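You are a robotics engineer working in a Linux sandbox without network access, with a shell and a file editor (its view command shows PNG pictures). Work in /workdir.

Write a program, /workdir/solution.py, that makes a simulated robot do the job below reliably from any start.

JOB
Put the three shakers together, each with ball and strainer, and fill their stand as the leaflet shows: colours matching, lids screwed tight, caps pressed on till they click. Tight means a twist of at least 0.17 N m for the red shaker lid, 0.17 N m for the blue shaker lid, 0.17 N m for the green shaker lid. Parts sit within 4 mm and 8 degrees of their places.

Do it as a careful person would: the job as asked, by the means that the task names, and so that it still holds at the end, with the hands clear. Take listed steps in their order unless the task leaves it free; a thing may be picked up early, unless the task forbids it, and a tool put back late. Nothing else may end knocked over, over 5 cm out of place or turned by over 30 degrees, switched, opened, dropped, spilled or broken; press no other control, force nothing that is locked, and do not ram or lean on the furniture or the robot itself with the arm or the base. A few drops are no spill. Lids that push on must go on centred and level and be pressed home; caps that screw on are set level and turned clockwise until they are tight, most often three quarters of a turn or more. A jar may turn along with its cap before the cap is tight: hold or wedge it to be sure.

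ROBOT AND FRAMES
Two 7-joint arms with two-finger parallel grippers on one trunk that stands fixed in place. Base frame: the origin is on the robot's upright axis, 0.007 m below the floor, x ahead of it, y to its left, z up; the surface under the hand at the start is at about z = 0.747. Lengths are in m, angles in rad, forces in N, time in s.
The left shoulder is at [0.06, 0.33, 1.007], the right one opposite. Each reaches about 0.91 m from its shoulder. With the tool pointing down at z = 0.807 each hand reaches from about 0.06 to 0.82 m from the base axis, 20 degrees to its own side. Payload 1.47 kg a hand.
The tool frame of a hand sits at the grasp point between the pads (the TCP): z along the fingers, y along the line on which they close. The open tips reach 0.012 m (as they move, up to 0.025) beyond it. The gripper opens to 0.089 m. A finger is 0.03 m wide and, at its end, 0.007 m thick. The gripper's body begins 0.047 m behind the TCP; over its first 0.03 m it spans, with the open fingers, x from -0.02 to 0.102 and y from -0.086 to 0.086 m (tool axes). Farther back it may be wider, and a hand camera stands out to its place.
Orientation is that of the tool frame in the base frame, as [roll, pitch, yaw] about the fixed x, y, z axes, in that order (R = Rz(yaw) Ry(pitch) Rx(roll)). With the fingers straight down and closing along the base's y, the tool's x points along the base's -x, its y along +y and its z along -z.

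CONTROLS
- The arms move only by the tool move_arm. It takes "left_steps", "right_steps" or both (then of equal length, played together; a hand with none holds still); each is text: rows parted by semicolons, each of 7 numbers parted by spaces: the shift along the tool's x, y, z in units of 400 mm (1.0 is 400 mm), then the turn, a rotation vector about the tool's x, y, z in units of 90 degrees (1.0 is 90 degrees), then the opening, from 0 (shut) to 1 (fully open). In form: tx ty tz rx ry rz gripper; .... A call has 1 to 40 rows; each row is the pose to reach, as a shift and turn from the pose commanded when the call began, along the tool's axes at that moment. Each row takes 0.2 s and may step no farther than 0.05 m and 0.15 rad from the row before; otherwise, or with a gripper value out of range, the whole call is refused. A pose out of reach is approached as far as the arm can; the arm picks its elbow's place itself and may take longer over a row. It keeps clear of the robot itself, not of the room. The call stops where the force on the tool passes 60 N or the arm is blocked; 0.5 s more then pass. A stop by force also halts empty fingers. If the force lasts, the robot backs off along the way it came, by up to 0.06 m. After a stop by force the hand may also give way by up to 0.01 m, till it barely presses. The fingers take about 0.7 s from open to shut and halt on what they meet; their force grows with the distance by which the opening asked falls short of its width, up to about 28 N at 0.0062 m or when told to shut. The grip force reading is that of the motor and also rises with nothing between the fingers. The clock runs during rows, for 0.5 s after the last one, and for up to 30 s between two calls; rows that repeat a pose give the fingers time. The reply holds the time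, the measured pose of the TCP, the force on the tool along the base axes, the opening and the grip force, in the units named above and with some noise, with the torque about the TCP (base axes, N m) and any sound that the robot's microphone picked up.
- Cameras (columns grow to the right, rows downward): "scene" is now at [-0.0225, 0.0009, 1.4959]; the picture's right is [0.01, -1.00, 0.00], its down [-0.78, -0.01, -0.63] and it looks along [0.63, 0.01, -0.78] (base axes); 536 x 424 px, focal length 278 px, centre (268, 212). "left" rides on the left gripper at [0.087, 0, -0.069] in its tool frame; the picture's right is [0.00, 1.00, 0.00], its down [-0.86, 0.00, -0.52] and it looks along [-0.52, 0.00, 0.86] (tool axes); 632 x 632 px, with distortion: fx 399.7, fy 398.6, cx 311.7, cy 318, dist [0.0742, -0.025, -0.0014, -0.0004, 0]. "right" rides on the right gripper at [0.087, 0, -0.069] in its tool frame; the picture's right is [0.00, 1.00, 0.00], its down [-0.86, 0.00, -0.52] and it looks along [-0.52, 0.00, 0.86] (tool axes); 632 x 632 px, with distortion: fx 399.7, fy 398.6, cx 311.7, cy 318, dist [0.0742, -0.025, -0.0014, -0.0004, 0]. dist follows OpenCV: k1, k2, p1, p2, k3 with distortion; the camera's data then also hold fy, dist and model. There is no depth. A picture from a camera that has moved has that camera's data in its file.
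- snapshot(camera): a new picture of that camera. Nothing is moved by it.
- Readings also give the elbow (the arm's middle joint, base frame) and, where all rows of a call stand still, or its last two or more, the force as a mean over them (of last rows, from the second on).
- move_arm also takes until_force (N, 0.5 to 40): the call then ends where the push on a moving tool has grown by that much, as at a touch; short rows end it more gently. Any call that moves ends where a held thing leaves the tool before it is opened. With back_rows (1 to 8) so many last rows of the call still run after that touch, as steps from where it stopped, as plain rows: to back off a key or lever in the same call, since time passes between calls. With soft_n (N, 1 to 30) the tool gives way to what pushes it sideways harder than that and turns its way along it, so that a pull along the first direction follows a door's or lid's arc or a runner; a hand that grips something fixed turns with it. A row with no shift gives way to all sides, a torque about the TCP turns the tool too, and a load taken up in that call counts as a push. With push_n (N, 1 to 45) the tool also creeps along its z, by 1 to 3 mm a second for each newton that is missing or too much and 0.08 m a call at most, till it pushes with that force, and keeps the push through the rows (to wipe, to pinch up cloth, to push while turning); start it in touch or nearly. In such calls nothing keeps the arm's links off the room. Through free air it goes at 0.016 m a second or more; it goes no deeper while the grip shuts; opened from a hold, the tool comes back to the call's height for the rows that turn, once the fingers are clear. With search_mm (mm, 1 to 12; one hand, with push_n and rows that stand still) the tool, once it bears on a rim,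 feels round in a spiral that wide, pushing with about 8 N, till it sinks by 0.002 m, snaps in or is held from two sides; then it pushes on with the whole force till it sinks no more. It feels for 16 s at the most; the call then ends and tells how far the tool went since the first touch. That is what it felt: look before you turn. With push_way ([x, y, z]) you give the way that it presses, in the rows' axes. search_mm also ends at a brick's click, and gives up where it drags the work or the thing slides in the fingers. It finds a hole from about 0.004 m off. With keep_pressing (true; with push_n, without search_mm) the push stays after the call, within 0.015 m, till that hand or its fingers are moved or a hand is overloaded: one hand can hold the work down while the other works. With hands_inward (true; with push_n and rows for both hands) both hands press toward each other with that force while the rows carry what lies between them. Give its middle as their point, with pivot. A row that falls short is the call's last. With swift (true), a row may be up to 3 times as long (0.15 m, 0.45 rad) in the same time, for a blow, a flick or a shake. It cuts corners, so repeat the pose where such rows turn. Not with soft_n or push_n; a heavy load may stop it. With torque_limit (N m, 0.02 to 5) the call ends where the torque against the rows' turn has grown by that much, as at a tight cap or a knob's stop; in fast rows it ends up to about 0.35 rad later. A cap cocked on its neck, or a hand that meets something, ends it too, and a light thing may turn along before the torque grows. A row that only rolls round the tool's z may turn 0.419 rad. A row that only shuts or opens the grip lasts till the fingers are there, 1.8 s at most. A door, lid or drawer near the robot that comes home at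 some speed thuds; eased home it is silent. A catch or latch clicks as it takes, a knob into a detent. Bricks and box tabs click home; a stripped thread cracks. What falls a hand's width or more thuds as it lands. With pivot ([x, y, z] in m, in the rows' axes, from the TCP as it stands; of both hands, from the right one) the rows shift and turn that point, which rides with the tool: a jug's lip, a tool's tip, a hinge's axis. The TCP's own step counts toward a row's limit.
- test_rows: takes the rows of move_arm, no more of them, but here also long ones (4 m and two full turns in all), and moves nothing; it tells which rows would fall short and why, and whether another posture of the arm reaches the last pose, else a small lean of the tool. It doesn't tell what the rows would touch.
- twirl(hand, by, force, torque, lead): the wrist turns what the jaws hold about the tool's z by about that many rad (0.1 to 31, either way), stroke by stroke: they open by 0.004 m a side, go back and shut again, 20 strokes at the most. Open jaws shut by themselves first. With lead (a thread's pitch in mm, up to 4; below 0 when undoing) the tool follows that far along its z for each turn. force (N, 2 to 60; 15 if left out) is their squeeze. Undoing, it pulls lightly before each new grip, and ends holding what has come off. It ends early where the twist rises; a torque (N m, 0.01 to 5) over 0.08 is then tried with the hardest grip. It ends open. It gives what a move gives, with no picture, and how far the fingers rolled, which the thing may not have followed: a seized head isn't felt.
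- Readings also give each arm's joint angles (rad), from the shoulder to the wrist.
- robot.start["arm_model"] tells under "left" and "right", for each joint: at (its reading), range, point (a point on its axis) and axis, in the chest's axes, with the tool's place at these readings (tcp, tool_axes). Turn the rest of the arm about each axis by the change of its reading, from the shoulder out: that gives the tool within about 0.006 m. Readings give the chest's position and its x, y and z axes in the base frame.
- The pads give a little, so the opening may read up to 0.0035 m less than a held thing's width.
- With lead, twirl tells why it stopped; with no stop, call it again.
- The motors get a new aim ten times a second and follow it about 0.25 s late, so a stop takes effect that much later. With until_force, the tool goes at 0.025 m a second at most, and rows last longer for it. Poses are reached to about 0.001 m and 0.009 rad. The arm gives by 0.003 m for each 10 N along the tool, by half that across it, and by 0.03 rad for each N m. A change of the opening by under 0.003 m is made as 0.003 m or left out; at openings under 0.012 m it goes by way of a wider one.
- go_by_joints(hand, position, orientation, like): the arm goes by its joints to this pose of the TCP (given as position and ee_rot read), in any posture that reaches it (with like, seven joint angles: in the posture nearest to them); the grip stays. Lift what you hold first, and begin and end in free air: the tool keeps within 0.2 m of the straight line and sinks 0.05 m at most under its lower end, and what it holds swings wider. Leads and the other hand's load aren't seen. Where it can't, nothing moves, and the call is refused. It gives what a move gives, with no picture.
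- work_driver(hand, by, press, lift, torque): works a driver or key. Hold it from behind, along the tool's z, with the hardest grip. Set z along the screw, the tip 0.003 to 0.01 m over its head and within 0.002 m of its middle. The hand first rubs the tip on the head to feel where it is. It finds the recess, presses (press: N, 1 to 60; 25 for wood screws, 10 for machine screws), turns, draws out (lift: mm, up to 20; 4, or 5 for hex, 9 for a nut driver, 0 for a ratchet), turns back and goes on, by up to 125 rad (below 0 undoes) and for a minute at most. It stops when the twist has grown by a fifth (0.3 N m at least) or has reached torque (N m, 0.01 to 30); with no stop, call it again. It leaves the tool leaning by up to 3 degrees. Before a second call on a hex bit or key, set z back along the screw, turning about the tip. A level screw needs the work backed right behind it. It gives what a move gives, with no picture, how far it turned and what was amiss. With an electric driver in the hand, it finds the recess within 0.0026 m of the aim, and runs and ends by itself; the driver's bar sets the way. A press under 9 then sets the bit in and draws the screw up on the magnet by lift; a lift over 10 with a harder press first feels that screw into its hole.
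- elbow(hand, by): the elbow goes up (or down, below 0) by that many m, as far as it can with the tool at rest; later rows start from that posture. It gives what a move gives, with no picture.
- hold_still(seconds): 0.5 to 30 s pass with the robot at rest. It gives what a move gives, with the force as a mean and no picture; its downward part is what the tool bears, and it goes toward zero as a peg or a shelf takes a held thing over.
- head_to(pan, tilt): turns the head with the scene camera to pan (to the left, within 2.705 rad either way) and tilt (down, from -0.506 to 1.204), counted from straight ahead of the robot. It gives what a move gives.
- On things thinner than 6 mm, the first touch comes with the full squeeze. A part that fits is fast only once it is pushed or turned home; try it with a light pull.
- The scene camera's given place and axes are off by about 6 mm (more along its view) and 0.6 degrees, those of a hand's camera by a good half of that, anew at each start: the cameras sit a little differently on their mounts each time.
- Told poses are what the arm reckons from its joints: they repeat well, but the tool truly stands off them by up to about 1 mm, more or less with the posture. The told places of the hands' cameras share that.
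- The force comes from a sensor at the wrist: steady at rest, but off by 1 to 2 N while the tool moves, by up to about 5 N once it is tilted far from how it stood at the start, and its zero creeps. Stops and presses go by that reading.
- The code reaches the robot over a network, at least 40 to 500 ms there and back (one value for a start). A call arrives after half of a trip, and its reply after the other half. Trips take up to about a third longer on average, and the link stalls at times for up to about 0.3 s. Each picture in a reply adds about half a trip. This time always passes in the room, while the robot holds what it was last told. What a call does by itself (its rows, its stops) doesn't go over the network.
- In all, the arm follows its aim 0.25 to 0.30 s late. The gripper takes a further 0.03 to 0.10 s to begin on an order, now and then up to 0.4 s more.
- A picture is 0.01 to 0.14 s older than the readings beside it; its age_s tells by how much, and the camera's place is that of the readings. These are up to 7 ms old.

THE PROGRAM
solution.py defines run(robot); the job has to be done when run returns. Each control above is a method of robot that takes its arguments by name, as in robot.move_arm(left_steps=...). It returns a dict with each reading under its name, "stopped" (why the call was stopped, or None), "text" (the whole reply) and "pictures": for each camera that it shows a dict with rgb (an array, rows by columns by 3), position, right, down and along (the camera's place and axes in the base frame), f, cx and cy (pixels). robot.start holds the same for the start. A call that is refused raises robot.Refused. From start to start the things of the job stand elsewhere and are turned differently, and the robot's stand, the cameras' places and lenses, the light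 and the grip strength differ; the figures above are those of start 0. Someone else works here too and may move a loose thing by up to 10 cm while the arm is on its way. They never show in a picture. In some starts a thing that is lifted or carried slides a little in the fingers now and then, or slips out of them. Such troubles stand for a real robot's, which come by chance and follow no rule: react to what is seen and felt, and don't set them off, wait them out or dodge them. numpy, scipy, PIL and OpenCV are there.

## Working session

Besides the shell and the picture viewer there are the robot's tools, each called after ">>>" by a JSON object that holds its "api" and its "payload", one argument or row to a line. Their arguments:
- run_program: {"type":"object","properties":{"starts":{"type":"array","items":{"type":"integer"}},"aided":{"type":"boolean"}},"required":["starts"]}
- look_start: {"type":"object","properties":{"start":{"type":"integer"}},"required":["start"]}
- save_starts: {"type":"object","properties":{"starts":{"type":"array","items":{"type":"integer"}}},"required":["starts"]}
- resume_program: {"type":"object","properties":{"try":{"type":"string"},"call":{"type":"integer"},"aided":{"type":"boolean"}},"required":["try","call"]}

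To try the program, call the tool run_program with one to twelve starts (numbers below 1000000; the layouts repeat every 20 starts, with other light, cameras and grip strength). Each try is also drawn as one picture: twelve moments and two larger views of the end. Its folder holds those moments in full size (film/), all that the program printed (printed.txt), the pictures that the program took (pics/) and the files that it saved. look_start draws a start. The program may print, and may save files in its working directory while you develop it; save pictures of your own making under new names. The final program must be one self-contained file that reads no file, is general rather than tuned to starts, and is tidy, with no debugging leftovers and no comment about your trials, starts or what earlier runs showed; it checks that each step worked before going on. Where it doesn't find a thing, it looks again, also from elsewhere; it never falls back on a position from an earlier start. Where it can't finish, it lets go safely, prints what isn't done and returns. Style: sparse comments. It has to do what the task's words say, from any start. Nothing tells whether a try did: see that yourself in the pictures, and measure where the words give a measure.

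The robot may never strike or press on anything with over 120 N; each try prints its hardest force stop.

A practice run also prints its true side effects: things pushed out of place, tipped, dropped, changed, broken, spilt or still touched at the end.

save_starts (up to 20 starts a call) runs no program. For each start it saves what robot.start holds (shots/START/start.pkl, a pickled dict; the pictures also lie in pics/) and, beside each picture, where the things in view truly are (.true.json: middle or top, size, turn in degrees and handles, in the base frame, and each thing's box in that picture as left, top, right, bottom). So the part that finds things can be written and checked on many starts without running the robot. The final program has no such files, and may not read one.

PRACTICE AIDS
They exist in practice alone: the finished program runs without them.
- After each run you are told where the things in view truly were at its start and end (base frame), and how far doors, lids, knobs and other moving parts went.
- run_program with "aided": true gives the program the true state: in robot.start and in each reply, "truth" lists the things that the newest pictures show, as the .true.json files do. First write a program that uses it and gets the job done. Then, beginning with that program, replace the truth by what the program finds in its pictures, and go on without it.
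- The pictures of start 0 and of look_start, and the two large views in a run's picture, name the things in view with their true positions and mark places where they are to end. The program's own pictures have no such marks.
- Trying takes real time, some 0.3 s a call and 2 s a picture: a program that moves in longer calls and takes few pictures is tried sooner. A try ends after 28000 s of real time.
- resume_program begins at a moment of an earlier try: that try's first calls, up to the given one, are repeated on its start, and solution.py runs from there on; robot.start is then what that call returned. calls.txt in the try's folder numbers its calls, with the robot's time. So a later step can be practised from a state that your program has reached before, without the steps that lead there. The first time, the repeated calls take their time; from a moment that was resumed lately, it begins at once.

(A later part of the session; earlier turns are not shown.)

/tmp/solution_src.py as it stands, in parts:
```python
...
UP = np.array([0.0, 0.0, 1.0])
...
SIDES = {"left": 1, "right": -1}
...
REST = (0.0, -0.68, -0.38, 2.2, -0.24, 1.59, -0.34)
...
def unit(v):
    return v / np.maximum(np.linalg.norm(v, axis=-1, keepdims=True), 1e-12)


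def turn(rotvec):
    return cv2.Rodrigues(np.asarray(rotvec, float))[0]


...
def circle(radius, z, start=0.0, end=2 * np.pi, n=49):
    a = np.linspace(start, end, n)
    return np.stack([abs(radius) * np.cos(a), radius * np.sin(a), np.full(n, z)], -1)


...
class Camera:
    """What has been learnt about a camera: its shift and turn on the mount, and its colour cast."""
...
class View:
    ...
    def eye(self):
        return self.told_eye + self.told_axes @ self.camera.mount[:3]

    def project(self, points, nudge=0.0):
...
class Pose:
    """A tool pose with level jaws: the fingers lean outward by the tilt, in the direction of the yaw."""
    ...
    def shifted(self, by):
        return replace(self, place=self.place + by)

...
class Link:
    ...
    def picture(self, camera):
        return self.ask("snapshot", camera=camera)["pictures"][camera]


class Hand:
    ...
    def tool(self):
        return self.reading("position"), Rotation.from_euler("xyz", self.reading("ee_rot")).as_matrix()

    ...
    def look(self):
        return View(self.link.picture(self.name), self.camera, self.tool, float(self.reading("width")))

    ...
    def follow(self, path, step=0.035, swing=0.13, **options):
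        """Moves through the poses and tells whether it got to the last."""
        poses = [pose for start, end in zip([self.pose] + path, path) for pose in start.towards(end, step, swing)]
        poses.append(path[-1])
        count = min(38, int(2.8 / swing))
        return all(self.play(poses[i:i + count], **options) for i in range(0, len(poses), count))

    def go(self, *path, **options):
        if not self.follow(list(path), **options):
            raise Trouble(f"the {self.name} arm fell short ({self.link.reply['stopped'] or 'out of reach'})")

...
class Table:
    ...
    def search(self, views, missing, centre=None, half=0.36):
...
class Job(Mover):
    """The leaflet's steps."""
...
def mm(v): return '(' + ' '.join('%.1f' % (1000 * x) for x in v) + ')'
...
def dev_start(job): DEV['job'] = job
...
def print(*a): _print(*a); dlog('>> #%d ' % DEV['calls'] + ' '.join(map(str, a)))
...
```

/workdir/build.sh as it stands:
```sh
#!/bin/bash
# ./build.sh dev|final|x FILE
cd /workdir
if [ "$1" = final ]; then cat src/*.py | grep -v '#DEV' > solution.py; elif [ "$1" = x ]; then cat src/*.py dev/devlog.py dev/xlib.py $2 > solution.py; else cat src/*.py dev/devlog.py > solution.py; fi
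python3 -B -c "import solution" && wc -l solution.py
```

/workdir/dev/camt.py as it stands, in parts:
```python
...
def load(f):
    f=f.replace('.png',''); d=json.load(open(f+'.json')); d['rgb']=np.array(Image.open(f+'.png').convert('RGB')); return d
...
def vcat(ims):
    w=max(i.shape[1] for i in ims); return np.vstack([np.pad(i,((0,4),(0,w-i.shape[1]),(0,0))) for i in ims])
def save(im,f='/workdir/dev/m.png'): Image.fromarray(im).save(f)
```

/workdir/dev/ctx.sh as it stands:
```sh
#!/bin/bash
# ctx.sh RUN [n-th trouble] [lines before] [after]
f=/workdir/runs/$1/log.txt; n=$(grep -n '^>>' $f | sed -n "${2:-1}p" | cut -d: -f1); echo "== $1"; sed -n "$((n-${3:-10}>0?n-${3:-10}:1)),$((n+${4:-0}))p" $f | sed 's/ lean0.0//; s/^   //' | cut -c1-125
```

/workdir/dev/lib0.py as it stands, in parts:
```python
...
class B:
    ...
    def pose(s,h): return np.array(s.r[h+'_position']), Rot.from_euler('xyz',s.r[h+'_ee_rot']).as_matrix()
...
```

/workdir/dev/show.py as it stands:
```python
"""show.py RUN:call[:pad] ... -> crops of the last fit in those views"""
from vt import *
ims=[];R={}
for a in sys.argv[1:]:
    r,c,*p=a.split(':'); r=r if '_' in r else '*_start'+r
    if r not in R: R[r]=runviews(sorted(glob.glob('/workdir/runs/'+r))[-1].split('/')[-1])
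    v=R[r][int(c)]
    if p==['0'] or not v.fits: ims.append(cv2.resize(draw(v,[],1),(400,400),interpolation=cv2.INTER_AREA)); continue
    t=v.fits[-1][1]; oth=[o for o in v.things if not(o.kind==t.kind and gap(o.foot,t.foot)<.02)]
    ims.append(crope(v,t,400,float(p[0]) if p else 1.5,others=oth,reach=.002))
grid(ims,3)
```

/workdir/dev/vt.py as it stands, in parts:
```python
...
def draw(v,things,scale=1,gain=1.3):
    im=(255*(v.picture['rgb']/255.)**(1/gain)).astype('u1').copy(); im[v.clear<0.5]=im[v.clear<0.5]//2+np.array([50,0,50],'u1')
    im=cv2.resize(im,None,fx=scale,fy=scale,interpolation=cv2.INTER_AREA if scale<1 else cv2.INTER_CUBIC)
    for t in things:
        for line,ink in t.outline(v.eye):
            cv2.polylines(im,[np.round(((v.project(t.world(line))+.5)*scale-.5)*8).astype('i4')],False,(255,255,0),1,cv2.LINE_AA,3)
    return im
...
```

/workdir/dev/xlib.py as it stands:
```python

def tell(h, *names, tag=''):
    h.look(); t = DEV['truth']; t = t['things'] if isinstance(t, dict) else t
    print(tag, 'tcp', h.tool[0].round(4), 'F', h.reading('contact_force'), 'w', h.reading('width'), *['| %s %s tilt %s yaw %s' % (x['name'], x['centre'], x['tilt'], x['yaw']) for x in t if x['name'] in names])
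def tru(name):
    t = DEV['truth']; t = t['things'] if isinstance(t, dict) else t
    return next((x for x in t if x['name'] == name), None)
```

```bash
cd /workdir && cat > dev/x1.py <<'EOF'
def _run(robot):
    j = Job(robot); dev_start(j); h = j.hands[1]; h.opening = 0
    def st(tag):
        h.look(); c, l = tru('red shaker cup'), tru('red shaker lid')
        return '%s cup%s t%s rel%s t%s' % (tag, mm(np.array(c['centre']) - (.5, 0, .825)), c['tilt'], mm(np.array(l['centre']) - c['centre'] - UP * .0915), l['tilt'])
    h.look(); c, l = tru('red shaker cup'), tru('red shaker lid'); off = h.tool[0] - l['centre']; off[:2] = 0.0005; yaw = h.pose.yaw
    for dx, dy, hook in ((2.2, 0, 1), (-2.2, 0, 1), (0, 1.8, 1), (-2, -1.5, 1), (2, 1.5, 1), (1.2, 0, 0), (0, 1.2, 0), (0, -2, 0), (2, 0, 0), (-2, 0, 0)):
        c = np.array(tru('red shaker cup')['centre']); foot = c + UP * .0705 + turn(UP * yaw) @ (dx * .001, dy * .001, 0)
        inh = -(off + UP * .021) @ Pose(c, yaw, 0).axes
        def P(a, z, t, y=0):
            p = Pose(foot + turn(UP * yaw) @ (a, 0, z), yaw + y, t); return p.shifted(-p.axes @ inh)
        if hook:
            h.go(P(-.003, .025, .15), P(-.003, .015, .15), step=.015)
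            h.follow([P(-.003, .0085, .15), P(-.003, .0085, .15), P(.002, .0085, .15), P(.002, .0085, .15), P(.002, .004, 0), P(0, .004, 0)], step=.002, swing=.04, until_force=4)
        else: h.go(P(0, .025, 0), P(0, .012, 0), step=.015); h.follow([P(0, .004, 0)], step=.0015, until_force=3)
        s = '%s above %.1f ' % ((dx, dy, hook), (h.tool[0][2] - P(0, 0, 0).place[2]) * 1000) + st('in')
        h.go(P(0, .015, 0), step=.005); s += st(' | up')
        if tru('red shaker cup')['centre'][2] > .828:
            h.go(P(0, .001, 0), step=.005); h.go(P(0, .002, 0, 1.2)); h.go(P(0, .015, 0, 1.2), step=.005); h.go(P(0, .015, 0)); s += st(' | undone')
        print(s)
        if tru('red shaker cup')['centre'][2] > .828 or tru('red shaker lid')['tilt'] > 2: break
EOF
./build.sh x dev/x1.py
```

```text
1487 solution.py
```

>>> {"api": "resume_program", "payload": {
  "try": "019_start60",
  "call": 214,
  "aided": true
}}

```text
start 60: the program ran to its end; ended at 531 s after 51 calls; force stops 0; side effects: sk lid red is still touched; picture: runs/022_start60/film.png
truly, at the start (base frame, m): shaker stand middle [0.689, 0.073, 0.763], turned -86.0 degrees; red shaker cup middle [0.552, 0.211, 0.825], turned -177.0 degrees; whisk ball middle [0.418, 0.065, 0.764], turned -177.0 degrees; strainer middle [0.722, 0.318, 0.758], turned -22.0 degrees; blue shaker cup middle [0.818, 0.325, 0.825], turned -105.0 degrees; whisk ball middle [0.575, 0.378, 0.764], turned -67.0 degrees; strainer middle [0.532, 0.041, 0.758], turned 55.0 degrees; green shaker cup middle [0.473, 0.303, 0.825], turned 118.0 degrees; whisk ball middle [0.582, 0.312, 0.764], turned -44.0 degrees; strainer middle [0.435, -0.085, 0.758], turned 115.0 degrees; whey tub middle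 [0.444, -0.249, 0.789], turned 81.0 degrees; red shaker lid middle [0.713, -0.326, 0.768], turned -92.0 degrees; red spout cap middle [0.614, -0.29, 0.756], turned 102.0 degrees; blue shaker lid middle [0.618, -0.373, 0.768], turned -117.0 degrees; blue spout cap middle [0.593, -0.075, 0.756], turned 61.0 degrees; green shaker lid middle [0.686, -0.223, 0.768], turned -121.0 degrees
truly, at the end (base frame, m): shaker stand middle [0.689, 0.073, 0.763], turned -86.0 degrees; red shaker cup middle [0.499, 0.002, 0.825], turned 159.0 degrees; blue shaker cup middle [0.686, 0.118, 0.833], turned -124.0 degrees; strainer middle [0.686, 0.118, 0.908], turned 68.0 degrees; whey tub middle [0.444, -0.249, 0.789], turned 81.0 degrees; red shaker lid middle [0.499, 0.002, 0.931], turned -113.0 degrees; red spout cap middle [0.614, -0.29, 0.756], turned 102.0 degrees; blue shaker lid middle [0.618, -0.373, 0.768], turned -117.0 degrees; blue spout cap middle [0.593, -0.075, 0.756], turned 61.0 degrees; green shaker lid middle [0.686, -0.223, 0.768], turned -121.0 degrees; green spout cap middle [0.575, -0.201, 0.756], turned 104.0 degrees; address label middle [0.493, 0.652, 0.822], turned -87.0 degrees; leaflet middle [0.864, -0.15, 0.88], turned -87.0 degrees; label feeder middle [0.519, 0.654, 0.785], turned -87.0 degrees
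(2.2, 0, 1) above 4.0 in cup(0.0 3.0 0.0) t1 rel(2.0 1.0 3.5) t0 | up cup(-1.0 2.0 0.0) t0 rel(3.0 2.0 14.5) t0
(-2.2, 0, 1) above 4.5 in cup(-1.0 2.0 0.0) t0 rel(-1.0 -1.0 4.5) t0 | up cup(-1.0 2.0 0.0) t0 rel(-1.0 0.0 14.5) t0
(0, 1.8, 1) above 4.5 in cup(-1.0 3.0 0.0) t0 rel(0.0 1.0 4.5) t0 | up cup(-1.0 2.0 0.0) t0 rel(0.0 2.0 14.5) t0
(-2, -1.5, 1) above 4.3 in cup(-1.0 2.0 0.0) t0 rel(0.0 -1.0 3.5) t0 | up cup(-1.0 2.0 0.0) t0 rel(0.0 -1.0 14.5) t0
(2, 1.5, 1) above 4.2 in cup(0.0 3.0 0.0) t1 rel(1.0 2.0 4.5) t0 | up cup(-1.0 2.0 0.0) t0 rel(1.0 3.0 14.5) t0
(1.2, 0, 0) above 6.1 in cup(-1.0 2.0 0.0) t0 rel(2.0 1.0 5.5) t0 | up cup(-1.0 2.0 0.0) t0 rel(2.0 1.0 15.5) t0
(0, 1.2, 0) above 6.1 in cup(-1.0 2.0 0.0) t0 rel(0.0 2.0 5.5) t0 | up cup(-1.0 2.0 0.0) t0 rel(0.0 2.0 14.5) t0
(0, -2, 0) above 6.2 in cup(0.0 2.0 0.0) t0 rel(1.0 0.0 6.5) t0 | up cup(-1.0 2.0 0.0) t0 rel(2.0 -1.0 14.5) t0
(2, 0, 0) above 6.8 in cup(-1.0 2.0 0.0) t0 rel(3.0 2.0 6.5) t1 | up cup(-1.0 2.0 0.0) t0 rel(3.0 2.0 14.5) t1
(-2, 0, 0) above 4.2 in cup(-1.0 2.0 0.0) t0 rel(0.0 0.0 3.5) t1 | up cup(-1.0 2.0 0.0) t0 rel(0.0 0.0 14.5) t1
```

```bash
cd /workdir
grep -h holding runs/019*/log.txt | cut -c1-130; grep -h "red cup .* -> red cup" runs/019_start69/log.txt | cut -c1-100
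cat > dev/x1.py <<'EOF'
def _run(robot):
    j = Job(robot); dev_start(j); h = j.hands[1]
    print([l for l in robot.start['text'].split('\n') if l.startswith(('right', 'stop', 'hard'))])
    robot.head_to(pan=-0.7, tilt=1.05); cv2.imwrite('sc.png', cv2.resize(j.link.picture('scene')['rgb'][..., ::-1], None, fx=2, fy=2))
EOF
./build.sh x dev/x1.py
```

```text
holding left yaw -1.57 q [ 2.108 -1.635 -1.915  2.197  0.29   0.436 -2.161] elbow [0.252  0.5551 0.9712] |#260 502s
holding left yaw -1.57 q [ 2.108 -1.621 -1.915  2.199  0.314  0.436 -2.18 ] elbow [0.2519 0.5551 0.9738] |#331 667s
holding left yaw -1.57 q [ 2.115 -1.613 -1.915  2.206  0.342  0.429 -2.204] elbow [0.254  0.554  0.9769] |#404 839s
holding right yaw 1.57 q [ 2.782 -2.026 -1.721  1.848 -0.363  0.049 -1.686] elbow [ 0.3209 -0.373   0.8709] |#300 686s
holding left yaw -1.57 q [ 2.168 -1.658 -1.906  2.178  0.316  0.386 -2.19 ] elbow [0.2641 0.543  0.964 ] |#370 874s
holding left yaw -1.57 q [ 2.145 -1.71  -1.904  2.185  0.178  0.377 -2.091] elbow [0.258  0.5451 0.9492] |#448 1077s
holding right yaw 1.2 q [ 0.597  0.777  0.197  1.96   2.632  1.14  -3.065] elbow [ 0.255  -0.1859  1.18  ] |#245 484s
holding right yaw 1.2 q [ 2.85  -1.84  -2.002  2.075 -0.716 -0.731 -1.225] elbow [ 0.3389 -0.364   0.908 ] |#317 658s
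holding right yaw 1.2 q [ 2.873 -1.812 -2.016  2.059 -0.726 -0.74  -1.182] elbow [ 0.342  -0.3582  0.9149] |#409 865s
holding left yaw -1.57 q [ 2.079 -1.82  -1.943  2.258 -0.073  0.325 -1.95 ] elbow [0.2379 0.5502 0.916 ] |#245 454s
holding left yaw -1.57 q [ 2.112 -1.737 -1.932  2.243  0.15   0.344 -2.107] elbow [0.2491 0.5501 0.9399] |#314 619s
holding left yaw -1.57 q [ 2.051 -1.873 -1.948  2.251 -0.229  0.34  -1.826] elbow [0.2301 0.55   0.901 ] |#384 791s
red cup [0.636 0.08 ] -> red cup [0.48 0.22] left t0.0 y-0.6 -0.3 |#186 411s
1470 solution.py
```

>>> {"api": "resume_program", "payload": {
  "try": "019_start69",
  "call": 228
}}

```text
start 69: the program ran to its end; ended at 512 s after 2 calls; force stops 0; side effects: none; picture: runs/023_start69/film.png
truly, at the start (base frame, m): shaker stand middle [0.673, -0.048, 0.761], turned -74.0 degrees; red shaker cup middle [0.622, 0.34, 0.822], turned -148.0 degrees; strainer middle [0.476, 0.153, 0.755], turned 27.0 degrees; blue shaker cup middle [0.642, 0.213, 0.822], turned 170.0 degrees; whisk ball middle [0.469, 0.317, 0.762], turned 132.0 degrees; strainer middle [0.824, 0.105, 0.755], turned -97.0 degrees; green shaker cup middle [0.803, 0.198, 0.822], turned -37.0 degrees; whisk ball middle [0.828, 0.315, 0.762], turned 168.0 degrees; strainer middle [0.48, -0.112, 0.755], turned -143.0 degrees; whey tub middle [0.529, 0.057, 0.787], turned -16.0 degrees; red shaker lid middle [0.683, -0.289, 0.766], turned 31.0 degrees; red spout cap middle [0.545, -0.265, 0.754], turned -5.0 degrees; blue shaker lid middle [0.536, -0.339, 0.766], turned 17.0 degrees; blue spout cap middle [0.66, -0.366, 0.754], turned -6.0 degrees; green shaker lid middle [0.468, -0.209, 0.766], turned -41.0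 degrees; green spout cap middle [0.464, -0.378, 0.754], turned 75.0 degrees
truly, at the end (base frame, m): shaker stand middle [0.673, -0.048, 0.761], turned -74.0 degrees; red shaker cup middle [0.481, 0.22, 0.822], turned -166.0 degrees; strainer middle [0.481, 0.221, 0.897], turned 34.0 degrees; blue shaker cup middle [0.661, -0.005, 0.83], turned 140.0 degrees; whisk ball middle [0.658, -0.004, 0.774], turned 113.0 degrees; strainer middle [0.661, -0.006, 0.905], turned -98.0 degrees; green shaker cup middle [0.685, -0.092, 0.83], turned -60.0 degrees; whisk ball middle [0.682, -0.093, 0.774], turned 139.0 degrees; strainer middle [0.685, -0.092, 0.905], turned -150.0 degrees; whey tub middle [0.529, 0.057, 0.787], turned -16.0 degrees; red shaker lid middle [0.481, 0.22, 0.914], turned 57.0 degrees; red spout cap middle [0.545, -0.265, 0.754], turned -5.0 degrees; blue shaker lid middle [0.536, -0.339, 0.766], turned 17.0 degrees; blue spout cap middle [0.66, -0.366, 0.754], turned -6.0 degrees; green shaker lid middle [0.468, -0.209, 0.766], turned -41.0 degrees; green spout cap middle [0.464, -0.378, 0.754], turned 75.0 degrees
['right_position: [0.4755, 0.2122, 0.8741]', 'right_ee_rot: [1.225, -1.56, 3.117]', 'right_contact_force: [1.4, -1.0, 0.4]', 'right_torque: [-0.05, -0.02, 0.29]', 'right_width: 0.0716', 'right_finger_force: 0.1', 'right_joint angles: [1.229, 1.23, -0.665, 1.731, -0.183, -1.449, 0.648]', 'right_elbow: [0.1879, -0.068, 1.0661]', "right joints allow a turn about the tool's z of: [4.887, -4.712]", 'hardest press of base, trunk or arm so far: 66 N', 'stops so far: 1', 'stopped in row 21 (right hand): the arm was blocked (hand on something outside); the commanded pose is now the measured one']
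```

```bash
cd /workdir/dev && python3 -c "
import cv2,glob
a=cv2.imread('../runs/023_start69/sc.png'); print(a.shape, glob.glob('../runs/023_start69/film/*')[:3])
b=cv2.imread(sorted(glob.glob('../runs/023_start69/film/*'))[0]); b=cv2.resize(b[120:330,80:400],None,fx=2.2,fy=2.2); a=cv2.resize(a,None,fx=b.shape[0]/a.shape[0],fy=b.shape[0]/a.shape[0])
cv2.imwrite('m.png',(255*(cv2.hconcat([b,a])/255.)**.7).astype('u1'))"; python3 - <<'EOF'
import pickle
s=pickle.load(open('/workdir/shots/0/start.pkl','rb'))
for h in ('left','right'):
    m=s['arm_model'][h]; print(h, {k:v for k,v in m.items() if k!='joints'})
    for j in m['joints']: print('  ',j)
EOF
```

```text
(848, 1072, 3) ['../runs/023_start69/film/07_251s.png', '../runs/023_start69/film/05_166s.png', '../runs/023_start69/film/00_0s.png']
left {'at': [0.82572, -0.19024, -0.34523, 2.1293, -0.06877, 1.19276, -2.62969], 'range': [[-3.05433, 3.05433], [-2.02458, 2.05949], [-3.05433, 3.05433], [-0.05236, 3.15905], [-3.05433, 3.05433], [-1.65806, 3.10669], [-3.05433, 3.05433]], 'point': [[0.06, 0.33, 0.0], [0.06, 0.33, 0.0], [0.0225, 0.3707, 0.2877], [0.0684, 0.3471, 0.2971], [0.3734, 0.1819, 0.2423], [0.3734, 0.1819, 0.2423], [0.4396, 0.1447, 0.1453]], 'axis': [[0.0, 0.0, -1.0], [0.7351, 0.678, 0.0], [0.1282, -0.139, -0.982], [0.4664, 0.8822, -0.064], [-0.8101, 0.4551, 0.3695], [0.4897, 0.8719, 0.0], [0.0004, -0.0002, 1.0]], 'slides': [False, False, False, False, False, False, False], 'tcp': [0.4395, 0.1447, -0.0045], 'tool_axes': [[-1.0, -0.0002, 0.0005], [-0.0002, 1.0, 0.0002], [-0.0004, 0.0002, -1.0]]}Traceback (most recent call last):
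  File "<stdin>", line 5, in <module>
KeyError: 'joints'
```

View /workdir/dev/m.png

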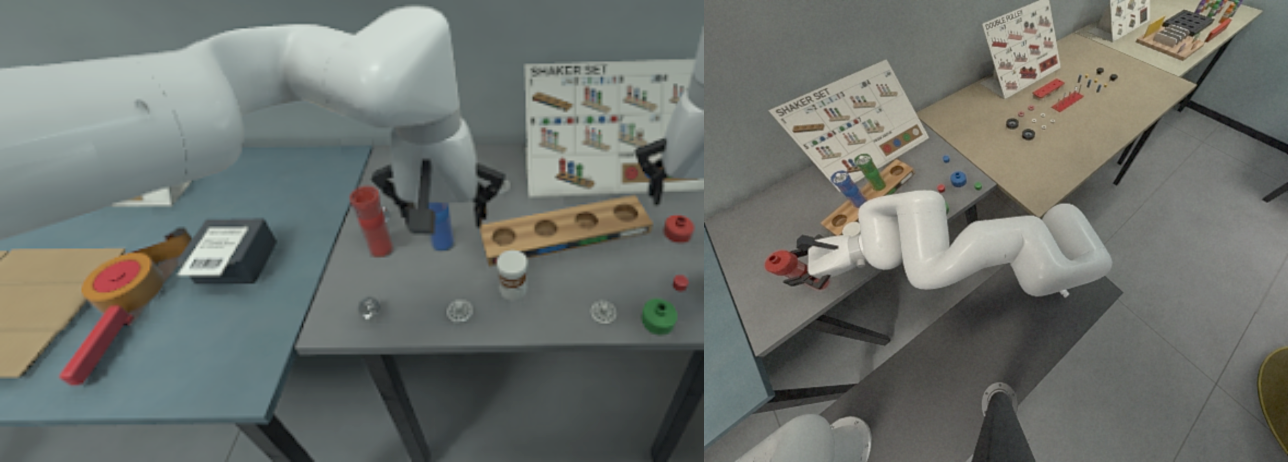

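```bash
cd /workdir/dev && export OMP_NUM_THREADS=1 && cat > fk.py <<'EOF'
from vt import *
import pickle
ST=pickle.load(open('/workdir/shots/0/start.pkl','rb'))
def joints(name,q):
    m=ST['arm_model'][name]; R=np.eye(3); t=np.array([0,0,1.007]); P=[];A=[]
    for p,a,d in zip(np.array(m['point']),np.array(m['axis']),np.array(q)-m['at']):
        P.append(R@p+t); A.append(R@a); R=R@turn(a*d); t=P[-1]-R@p
    return np.array(P),np.array(A),R@m['tcp']+t,R@np.array(m['tool_axes']).T
def spheres(name,q):
    P,A,tcp,_=joints(name,q); s=SIDES[name]; fore=A[4]*np.sign(A[4]@(P[3]-P[5])); tool=unit(P[6]-tcp)
    return np.array([P[5],P[5]+.06*A[5],P[5]+.06*A[5]+.07*fore,P[5]+.05*A[5]+.13*fore,P[5]+.15*fore,P[5]+.22*fore,P[5]+.29*fore,P[3],tcp+.15*tool,tcp+.2*tool,tcp+.255*tool])
if __name__=='__main__':
    ims=[]
    for f,qs in ((glob.glob('../runs/023_start69/pics/*scene.png')[-1],{'right':[1.229,1.23,-0.665,1.731,-0.183,-1.449,0.648]}),('../shots/0/pics/000_scene.png',{h:ST[h+'_joint angles'] for h in SIDES})):
        v=View(load(f),Camera()); im=draw(v,[],2)
        for h,q in qs.items():
            S=spheres(h,q); print(h,S[:,2].round(3))
            for i,p in enumerate(S): cv2.circle(im,tuple((2*v.project(p)).astype(int)),int(2*.04*v.picture['f']/((p-v.eye)@v.told_axes[:,2])),(255,255,0) if i in(1,2,3) else (255,0,0),1)
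        ims.append(im[250:600,50:800] if len(qs)==1 else im[200:550])
    save(vcat(ims),'m.png')
EOF
ls ../runs/023_start69/pics | tail -3; python3 fk.py 2>&1 | tail -4
```

```text
270_scene.json
270_scene.png
right [0.813 0.777 0.832 0.885 0.931 0.986 1.041 1.066 0.874 0.874 0.873]
left [1.249 1.249 1.275 1.297 1.305 1.331 1.356 1.304 1.153 1.203 1.258]
right [1.344 1.344 1.349 1.352 1.354 1.358 1.362 1.289 1.247 1.297 1.352]
```

View /workdir/dev/m.png

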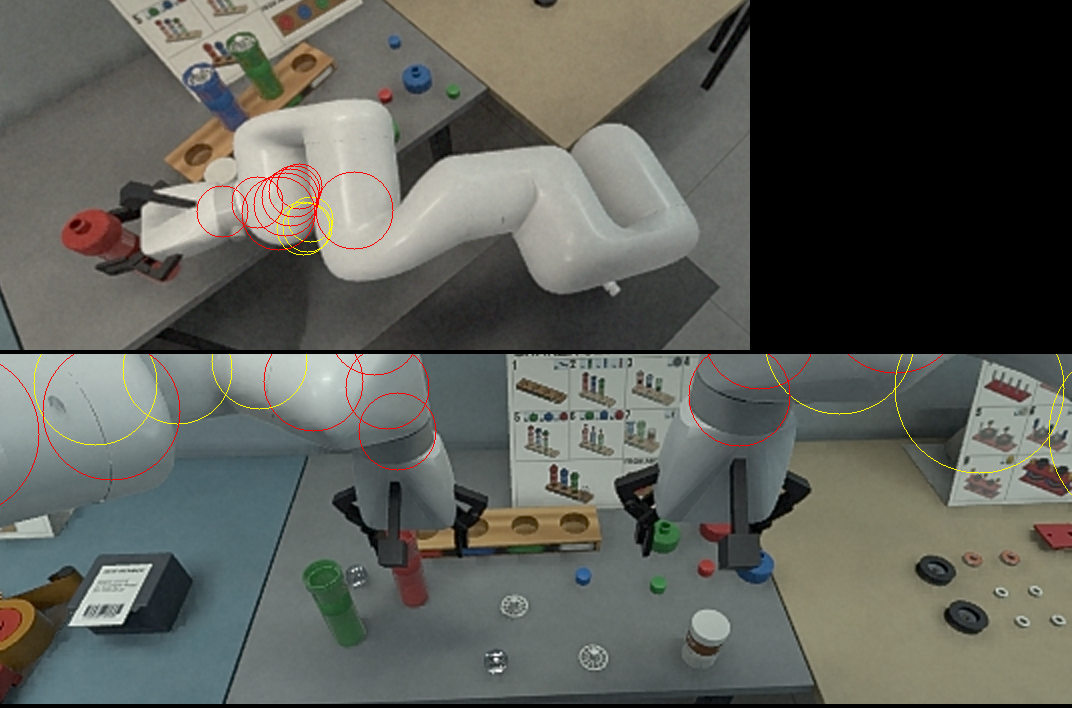

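```bash
cd /workdir/dev && export OMP_NUM_THREADS=1 && python3 - <<'EOF' 2>&1 | tail -30
from fk import *
import re,subprocess
for l in subprocess.getoutput("grep -h holding ../runs/019*/log.txt").split('\n')[::1]:
    q=np.array(re.search(r'q \[(.*?)\]',l)[1].split(),float); h=l.split()[1]; S=spheres(h,q); tcp=joints(h,q)[2]
    print(h,l.split()[3],q[4:],tcp.round(2)[:2],'j6',(S[0]-tcp+UP*.08).round(2),'U',(S[1]-tcp+UP*.08).round(2))
for h in SIDES: print(h,joints(h,REST)[1].round(2)[[0,5,6]].tolist())
EOF
tail -3 ../runs/019_start77/calls.txt; grep -c go_by_joints ../runs/019*/calls.txt
```

```text
left -1.57 [ 0.29   0.436 -2.161] [0.5  0.03] j6 [-0.06  0.25  0.12] U [-0.1   0.25  0.07]
left -1.57 [ 0.314  0.436 -2.18 ] [0.5  0.03] j6 [-0.06  0.25  0.12] U [-0.1   0.25  0.07]
left -1.57 [ 0.342  0.429 -2.204] [0.5  0.03] j6 [-0.06  0.25  0.13] U [-0.1   0.25  0.08]
right 1.57 [-0.363  0.049 -1.686] [0.48 0.21] j6 [-0.07 -0.25  0.09] U [-0.07 -0.25  0.15]
left -1.57 [ 0.316  0.386 -2.19 ] [0.5  0.01] j6 [-0.06  0.25  0.12] U [-0.1   0.25  0.08]
left -1.57 [ 0.178  0.377 -2.091] [0.5  0.01] j6 [-0.07  0.25  0.12] U [-0.1   0.25  0.07]
right 1.2 [ 2.632  1.14  -3.065] [0.48 0.21] j6 [-0.09 -0.23  0.16] U [-0.04 -0.25  0.16]
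right 1.2 [-0.716 -0.731 -1.225] [0.46 0.17] j6 [-0.16 -0.2   0.05] U [-0.18 -0.2   0.11]
right 1.2 [-0.726 -0.74  -1.182] [0.46 0.17] j6 [-0.15 -0.2   0.05] U [-0.18 -0.2   0.11]
left -1.57 [-0.073  0.325 -1.95 ] [0.48 0.  ] j6 [-0.07  0.25  0.11] U [-0.09  0.25  0.05]
left -1.57 [ 0.15   0.344 -2.107] [0.48 0.01] j6 [-0.06  0.25  0.12] U [-0.1   0.25  0.07]
left -1.57 [-0.229  0.34  -1.826] [0.48 0.01] j6 [-0.07  0.25  0.1 ] U [-0.09  0.25  0.04]
left [[0.0, 0.0, -1.0], [-0.3, 0.95, 0.0], [0.01, -0.0, 1.0]]
right [[0.0, 0.0, 1.0], [0.3, 0.95, -0.0], [-0.01, -0.0, -1.0]]
564 1196.6 s snapshot
565 1201.3 s move_arm
566 1203.2 s go_by_joints
../runs/019_start60/calls.txt:8
../runs/019_start61/calls.txt:8
../runs/019_start65/calls.txt:12
../runs/019_start68/calls.txt:13
../runs/019_start69/calls.txt:11
../runs/019_start73/calls.txt:8
../runs/019_start77/calls.txt:6
../runs/019_start78/calls.txt:10
```

```bash
cd /workdir/dev && export OMP_NUM_THREADS=1 && cat t10.py && python3 t10.py '019*' cap tub 2>&1 | tail -40 | cut -c1-170; python3 show.py 68:457 68:461 68:465 77:417 77:421 77:441
```

```text
from vt import *
from collections import defaultdict
res=defaultdict(list); err=defaultdict(list)
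for d in sorted(glob.glob('../runs/'+sys.argv[1])):
    R=runviews(d.split('/')[-1])
    for k in sorted(R.meta)[18:]:
        v=R[k]; R.pop(k)
        for tag,t in v.fits:
            if t.kind=='ball' or tag!='seen' or (len(sys.argv)>2 and t.kind not in sys.argv[2:]): continue
            e,x=true_of(v,t)
            if e is None or np.linalg.norm(e)>.008 or x['tilt']>0: continue
            if t.kind=='cup' and not t.contents:
                nb=sum(u.kind=='ball' for u in v.things); ns=sum(u.kind=='strainer' for u in v.things); t.contents=(1,)*((nb==0)+(ns==0))
            oth=[u for u in v.things if np.linalg.norm(u.foot-t.foot)>.01]
            t.foot=t.foot-UP*e[2]
            s,q=fit([v],t,(.01,.01,float(__import__('os').environ.get('SZ',.0003)),0,0,.1*(t.kind=='stand')),.005,oth)
            e,x=true_of(v,s); a=v.tool[1][:,1]; fw=np.array([-a[1],a[0],0])
            stage='side' if v.tool[1][2,2]>-.1 else 'shut' if abs(v.width-GRIPS[t.kind][0])<.004 and gap(v.tool[0],t.foot)<.03 else 'near' if np.linalg.norm(v.tool[0]-t.at(t.height))<.032 else 'hover'
            err[t.kind,len(t.contents),stage].append((e@fw*1e3,e@a*1e3,e[2]*1e3,q))
            lines=s.outline(v.eye)
            for line,ink in lines:
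                u=replace(s); u.outline=lambda eye:[(line,ink)]
                E=find_edges(v,u,.0015,oth)
                if E.looked>5 and len(E.points)>2 and t.kind!='stand':
                    r=-E.errors(s)*v.pixel_size(s.world(line).mean(0))*1e3
                    res[t.kind,len(t.contents),round(float(np.hypot(*line[0,:2])),4),round(float(line[:,2].min()),3),round(float(line[:,2].max()),3)].append((np.median(r),np.median(abs(r-np.median(r))),len(r)/E.looked,E.looked))
np.set_printoptions(precision=2,suppress=True)
for k in sorted(res): a=np.array(res[k]); print(k,len(a),np.median(a,0),'sd %.2f'%a[:,0].std())
for k in sorted(err): a=np.array(err[k]); print(k,len(a),a.mean(0),a.std(0)[:3],'minq %.2f'%a[:,3].min())
('cap', 0, 0.0134, 0.0, 0.0) 50 [-0.26  0.12  1.   20.  ] sd 0.25
('cap', 0, 0.0134, 0.018, 0.018) 53 [-0.16  0.08  1.   32.  ] sd 0.24
('tub', 0, 0.027, 0.084, 0.084) 8 [ 0.02  0.12  0.89 48.  ] sd 0.20
('cap', 0, 'hover') 22 [-0.45  0.49 -0.17  0.85] [1.32 0.58 0.11] minq 0.28
('cap', 0, 'near') 17 [-0.31  0.59 -0.37  0.86] [0.88 0.49 0.21] minq 0.05
('cap', 0, 'shut') 15 [-0.31  0.43 -0.21  0.9 ] [0.79 0.66 0.14] minq 0.57
('tub', 0, 'hover') 4 [-0.62  0.96  0.02  0.83] [0.12 0.48 0.25] minq 0.77
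('tub', 0, 'near') 2 [-0.92  0.42  0.25  0.58] [0.26 0.45 0.22] minq 0.54
('tub', 0, 'shut') 2 [-0.82  0.25  0.13  0.57] [0.22 0.76 0.13] minq 0.40
```

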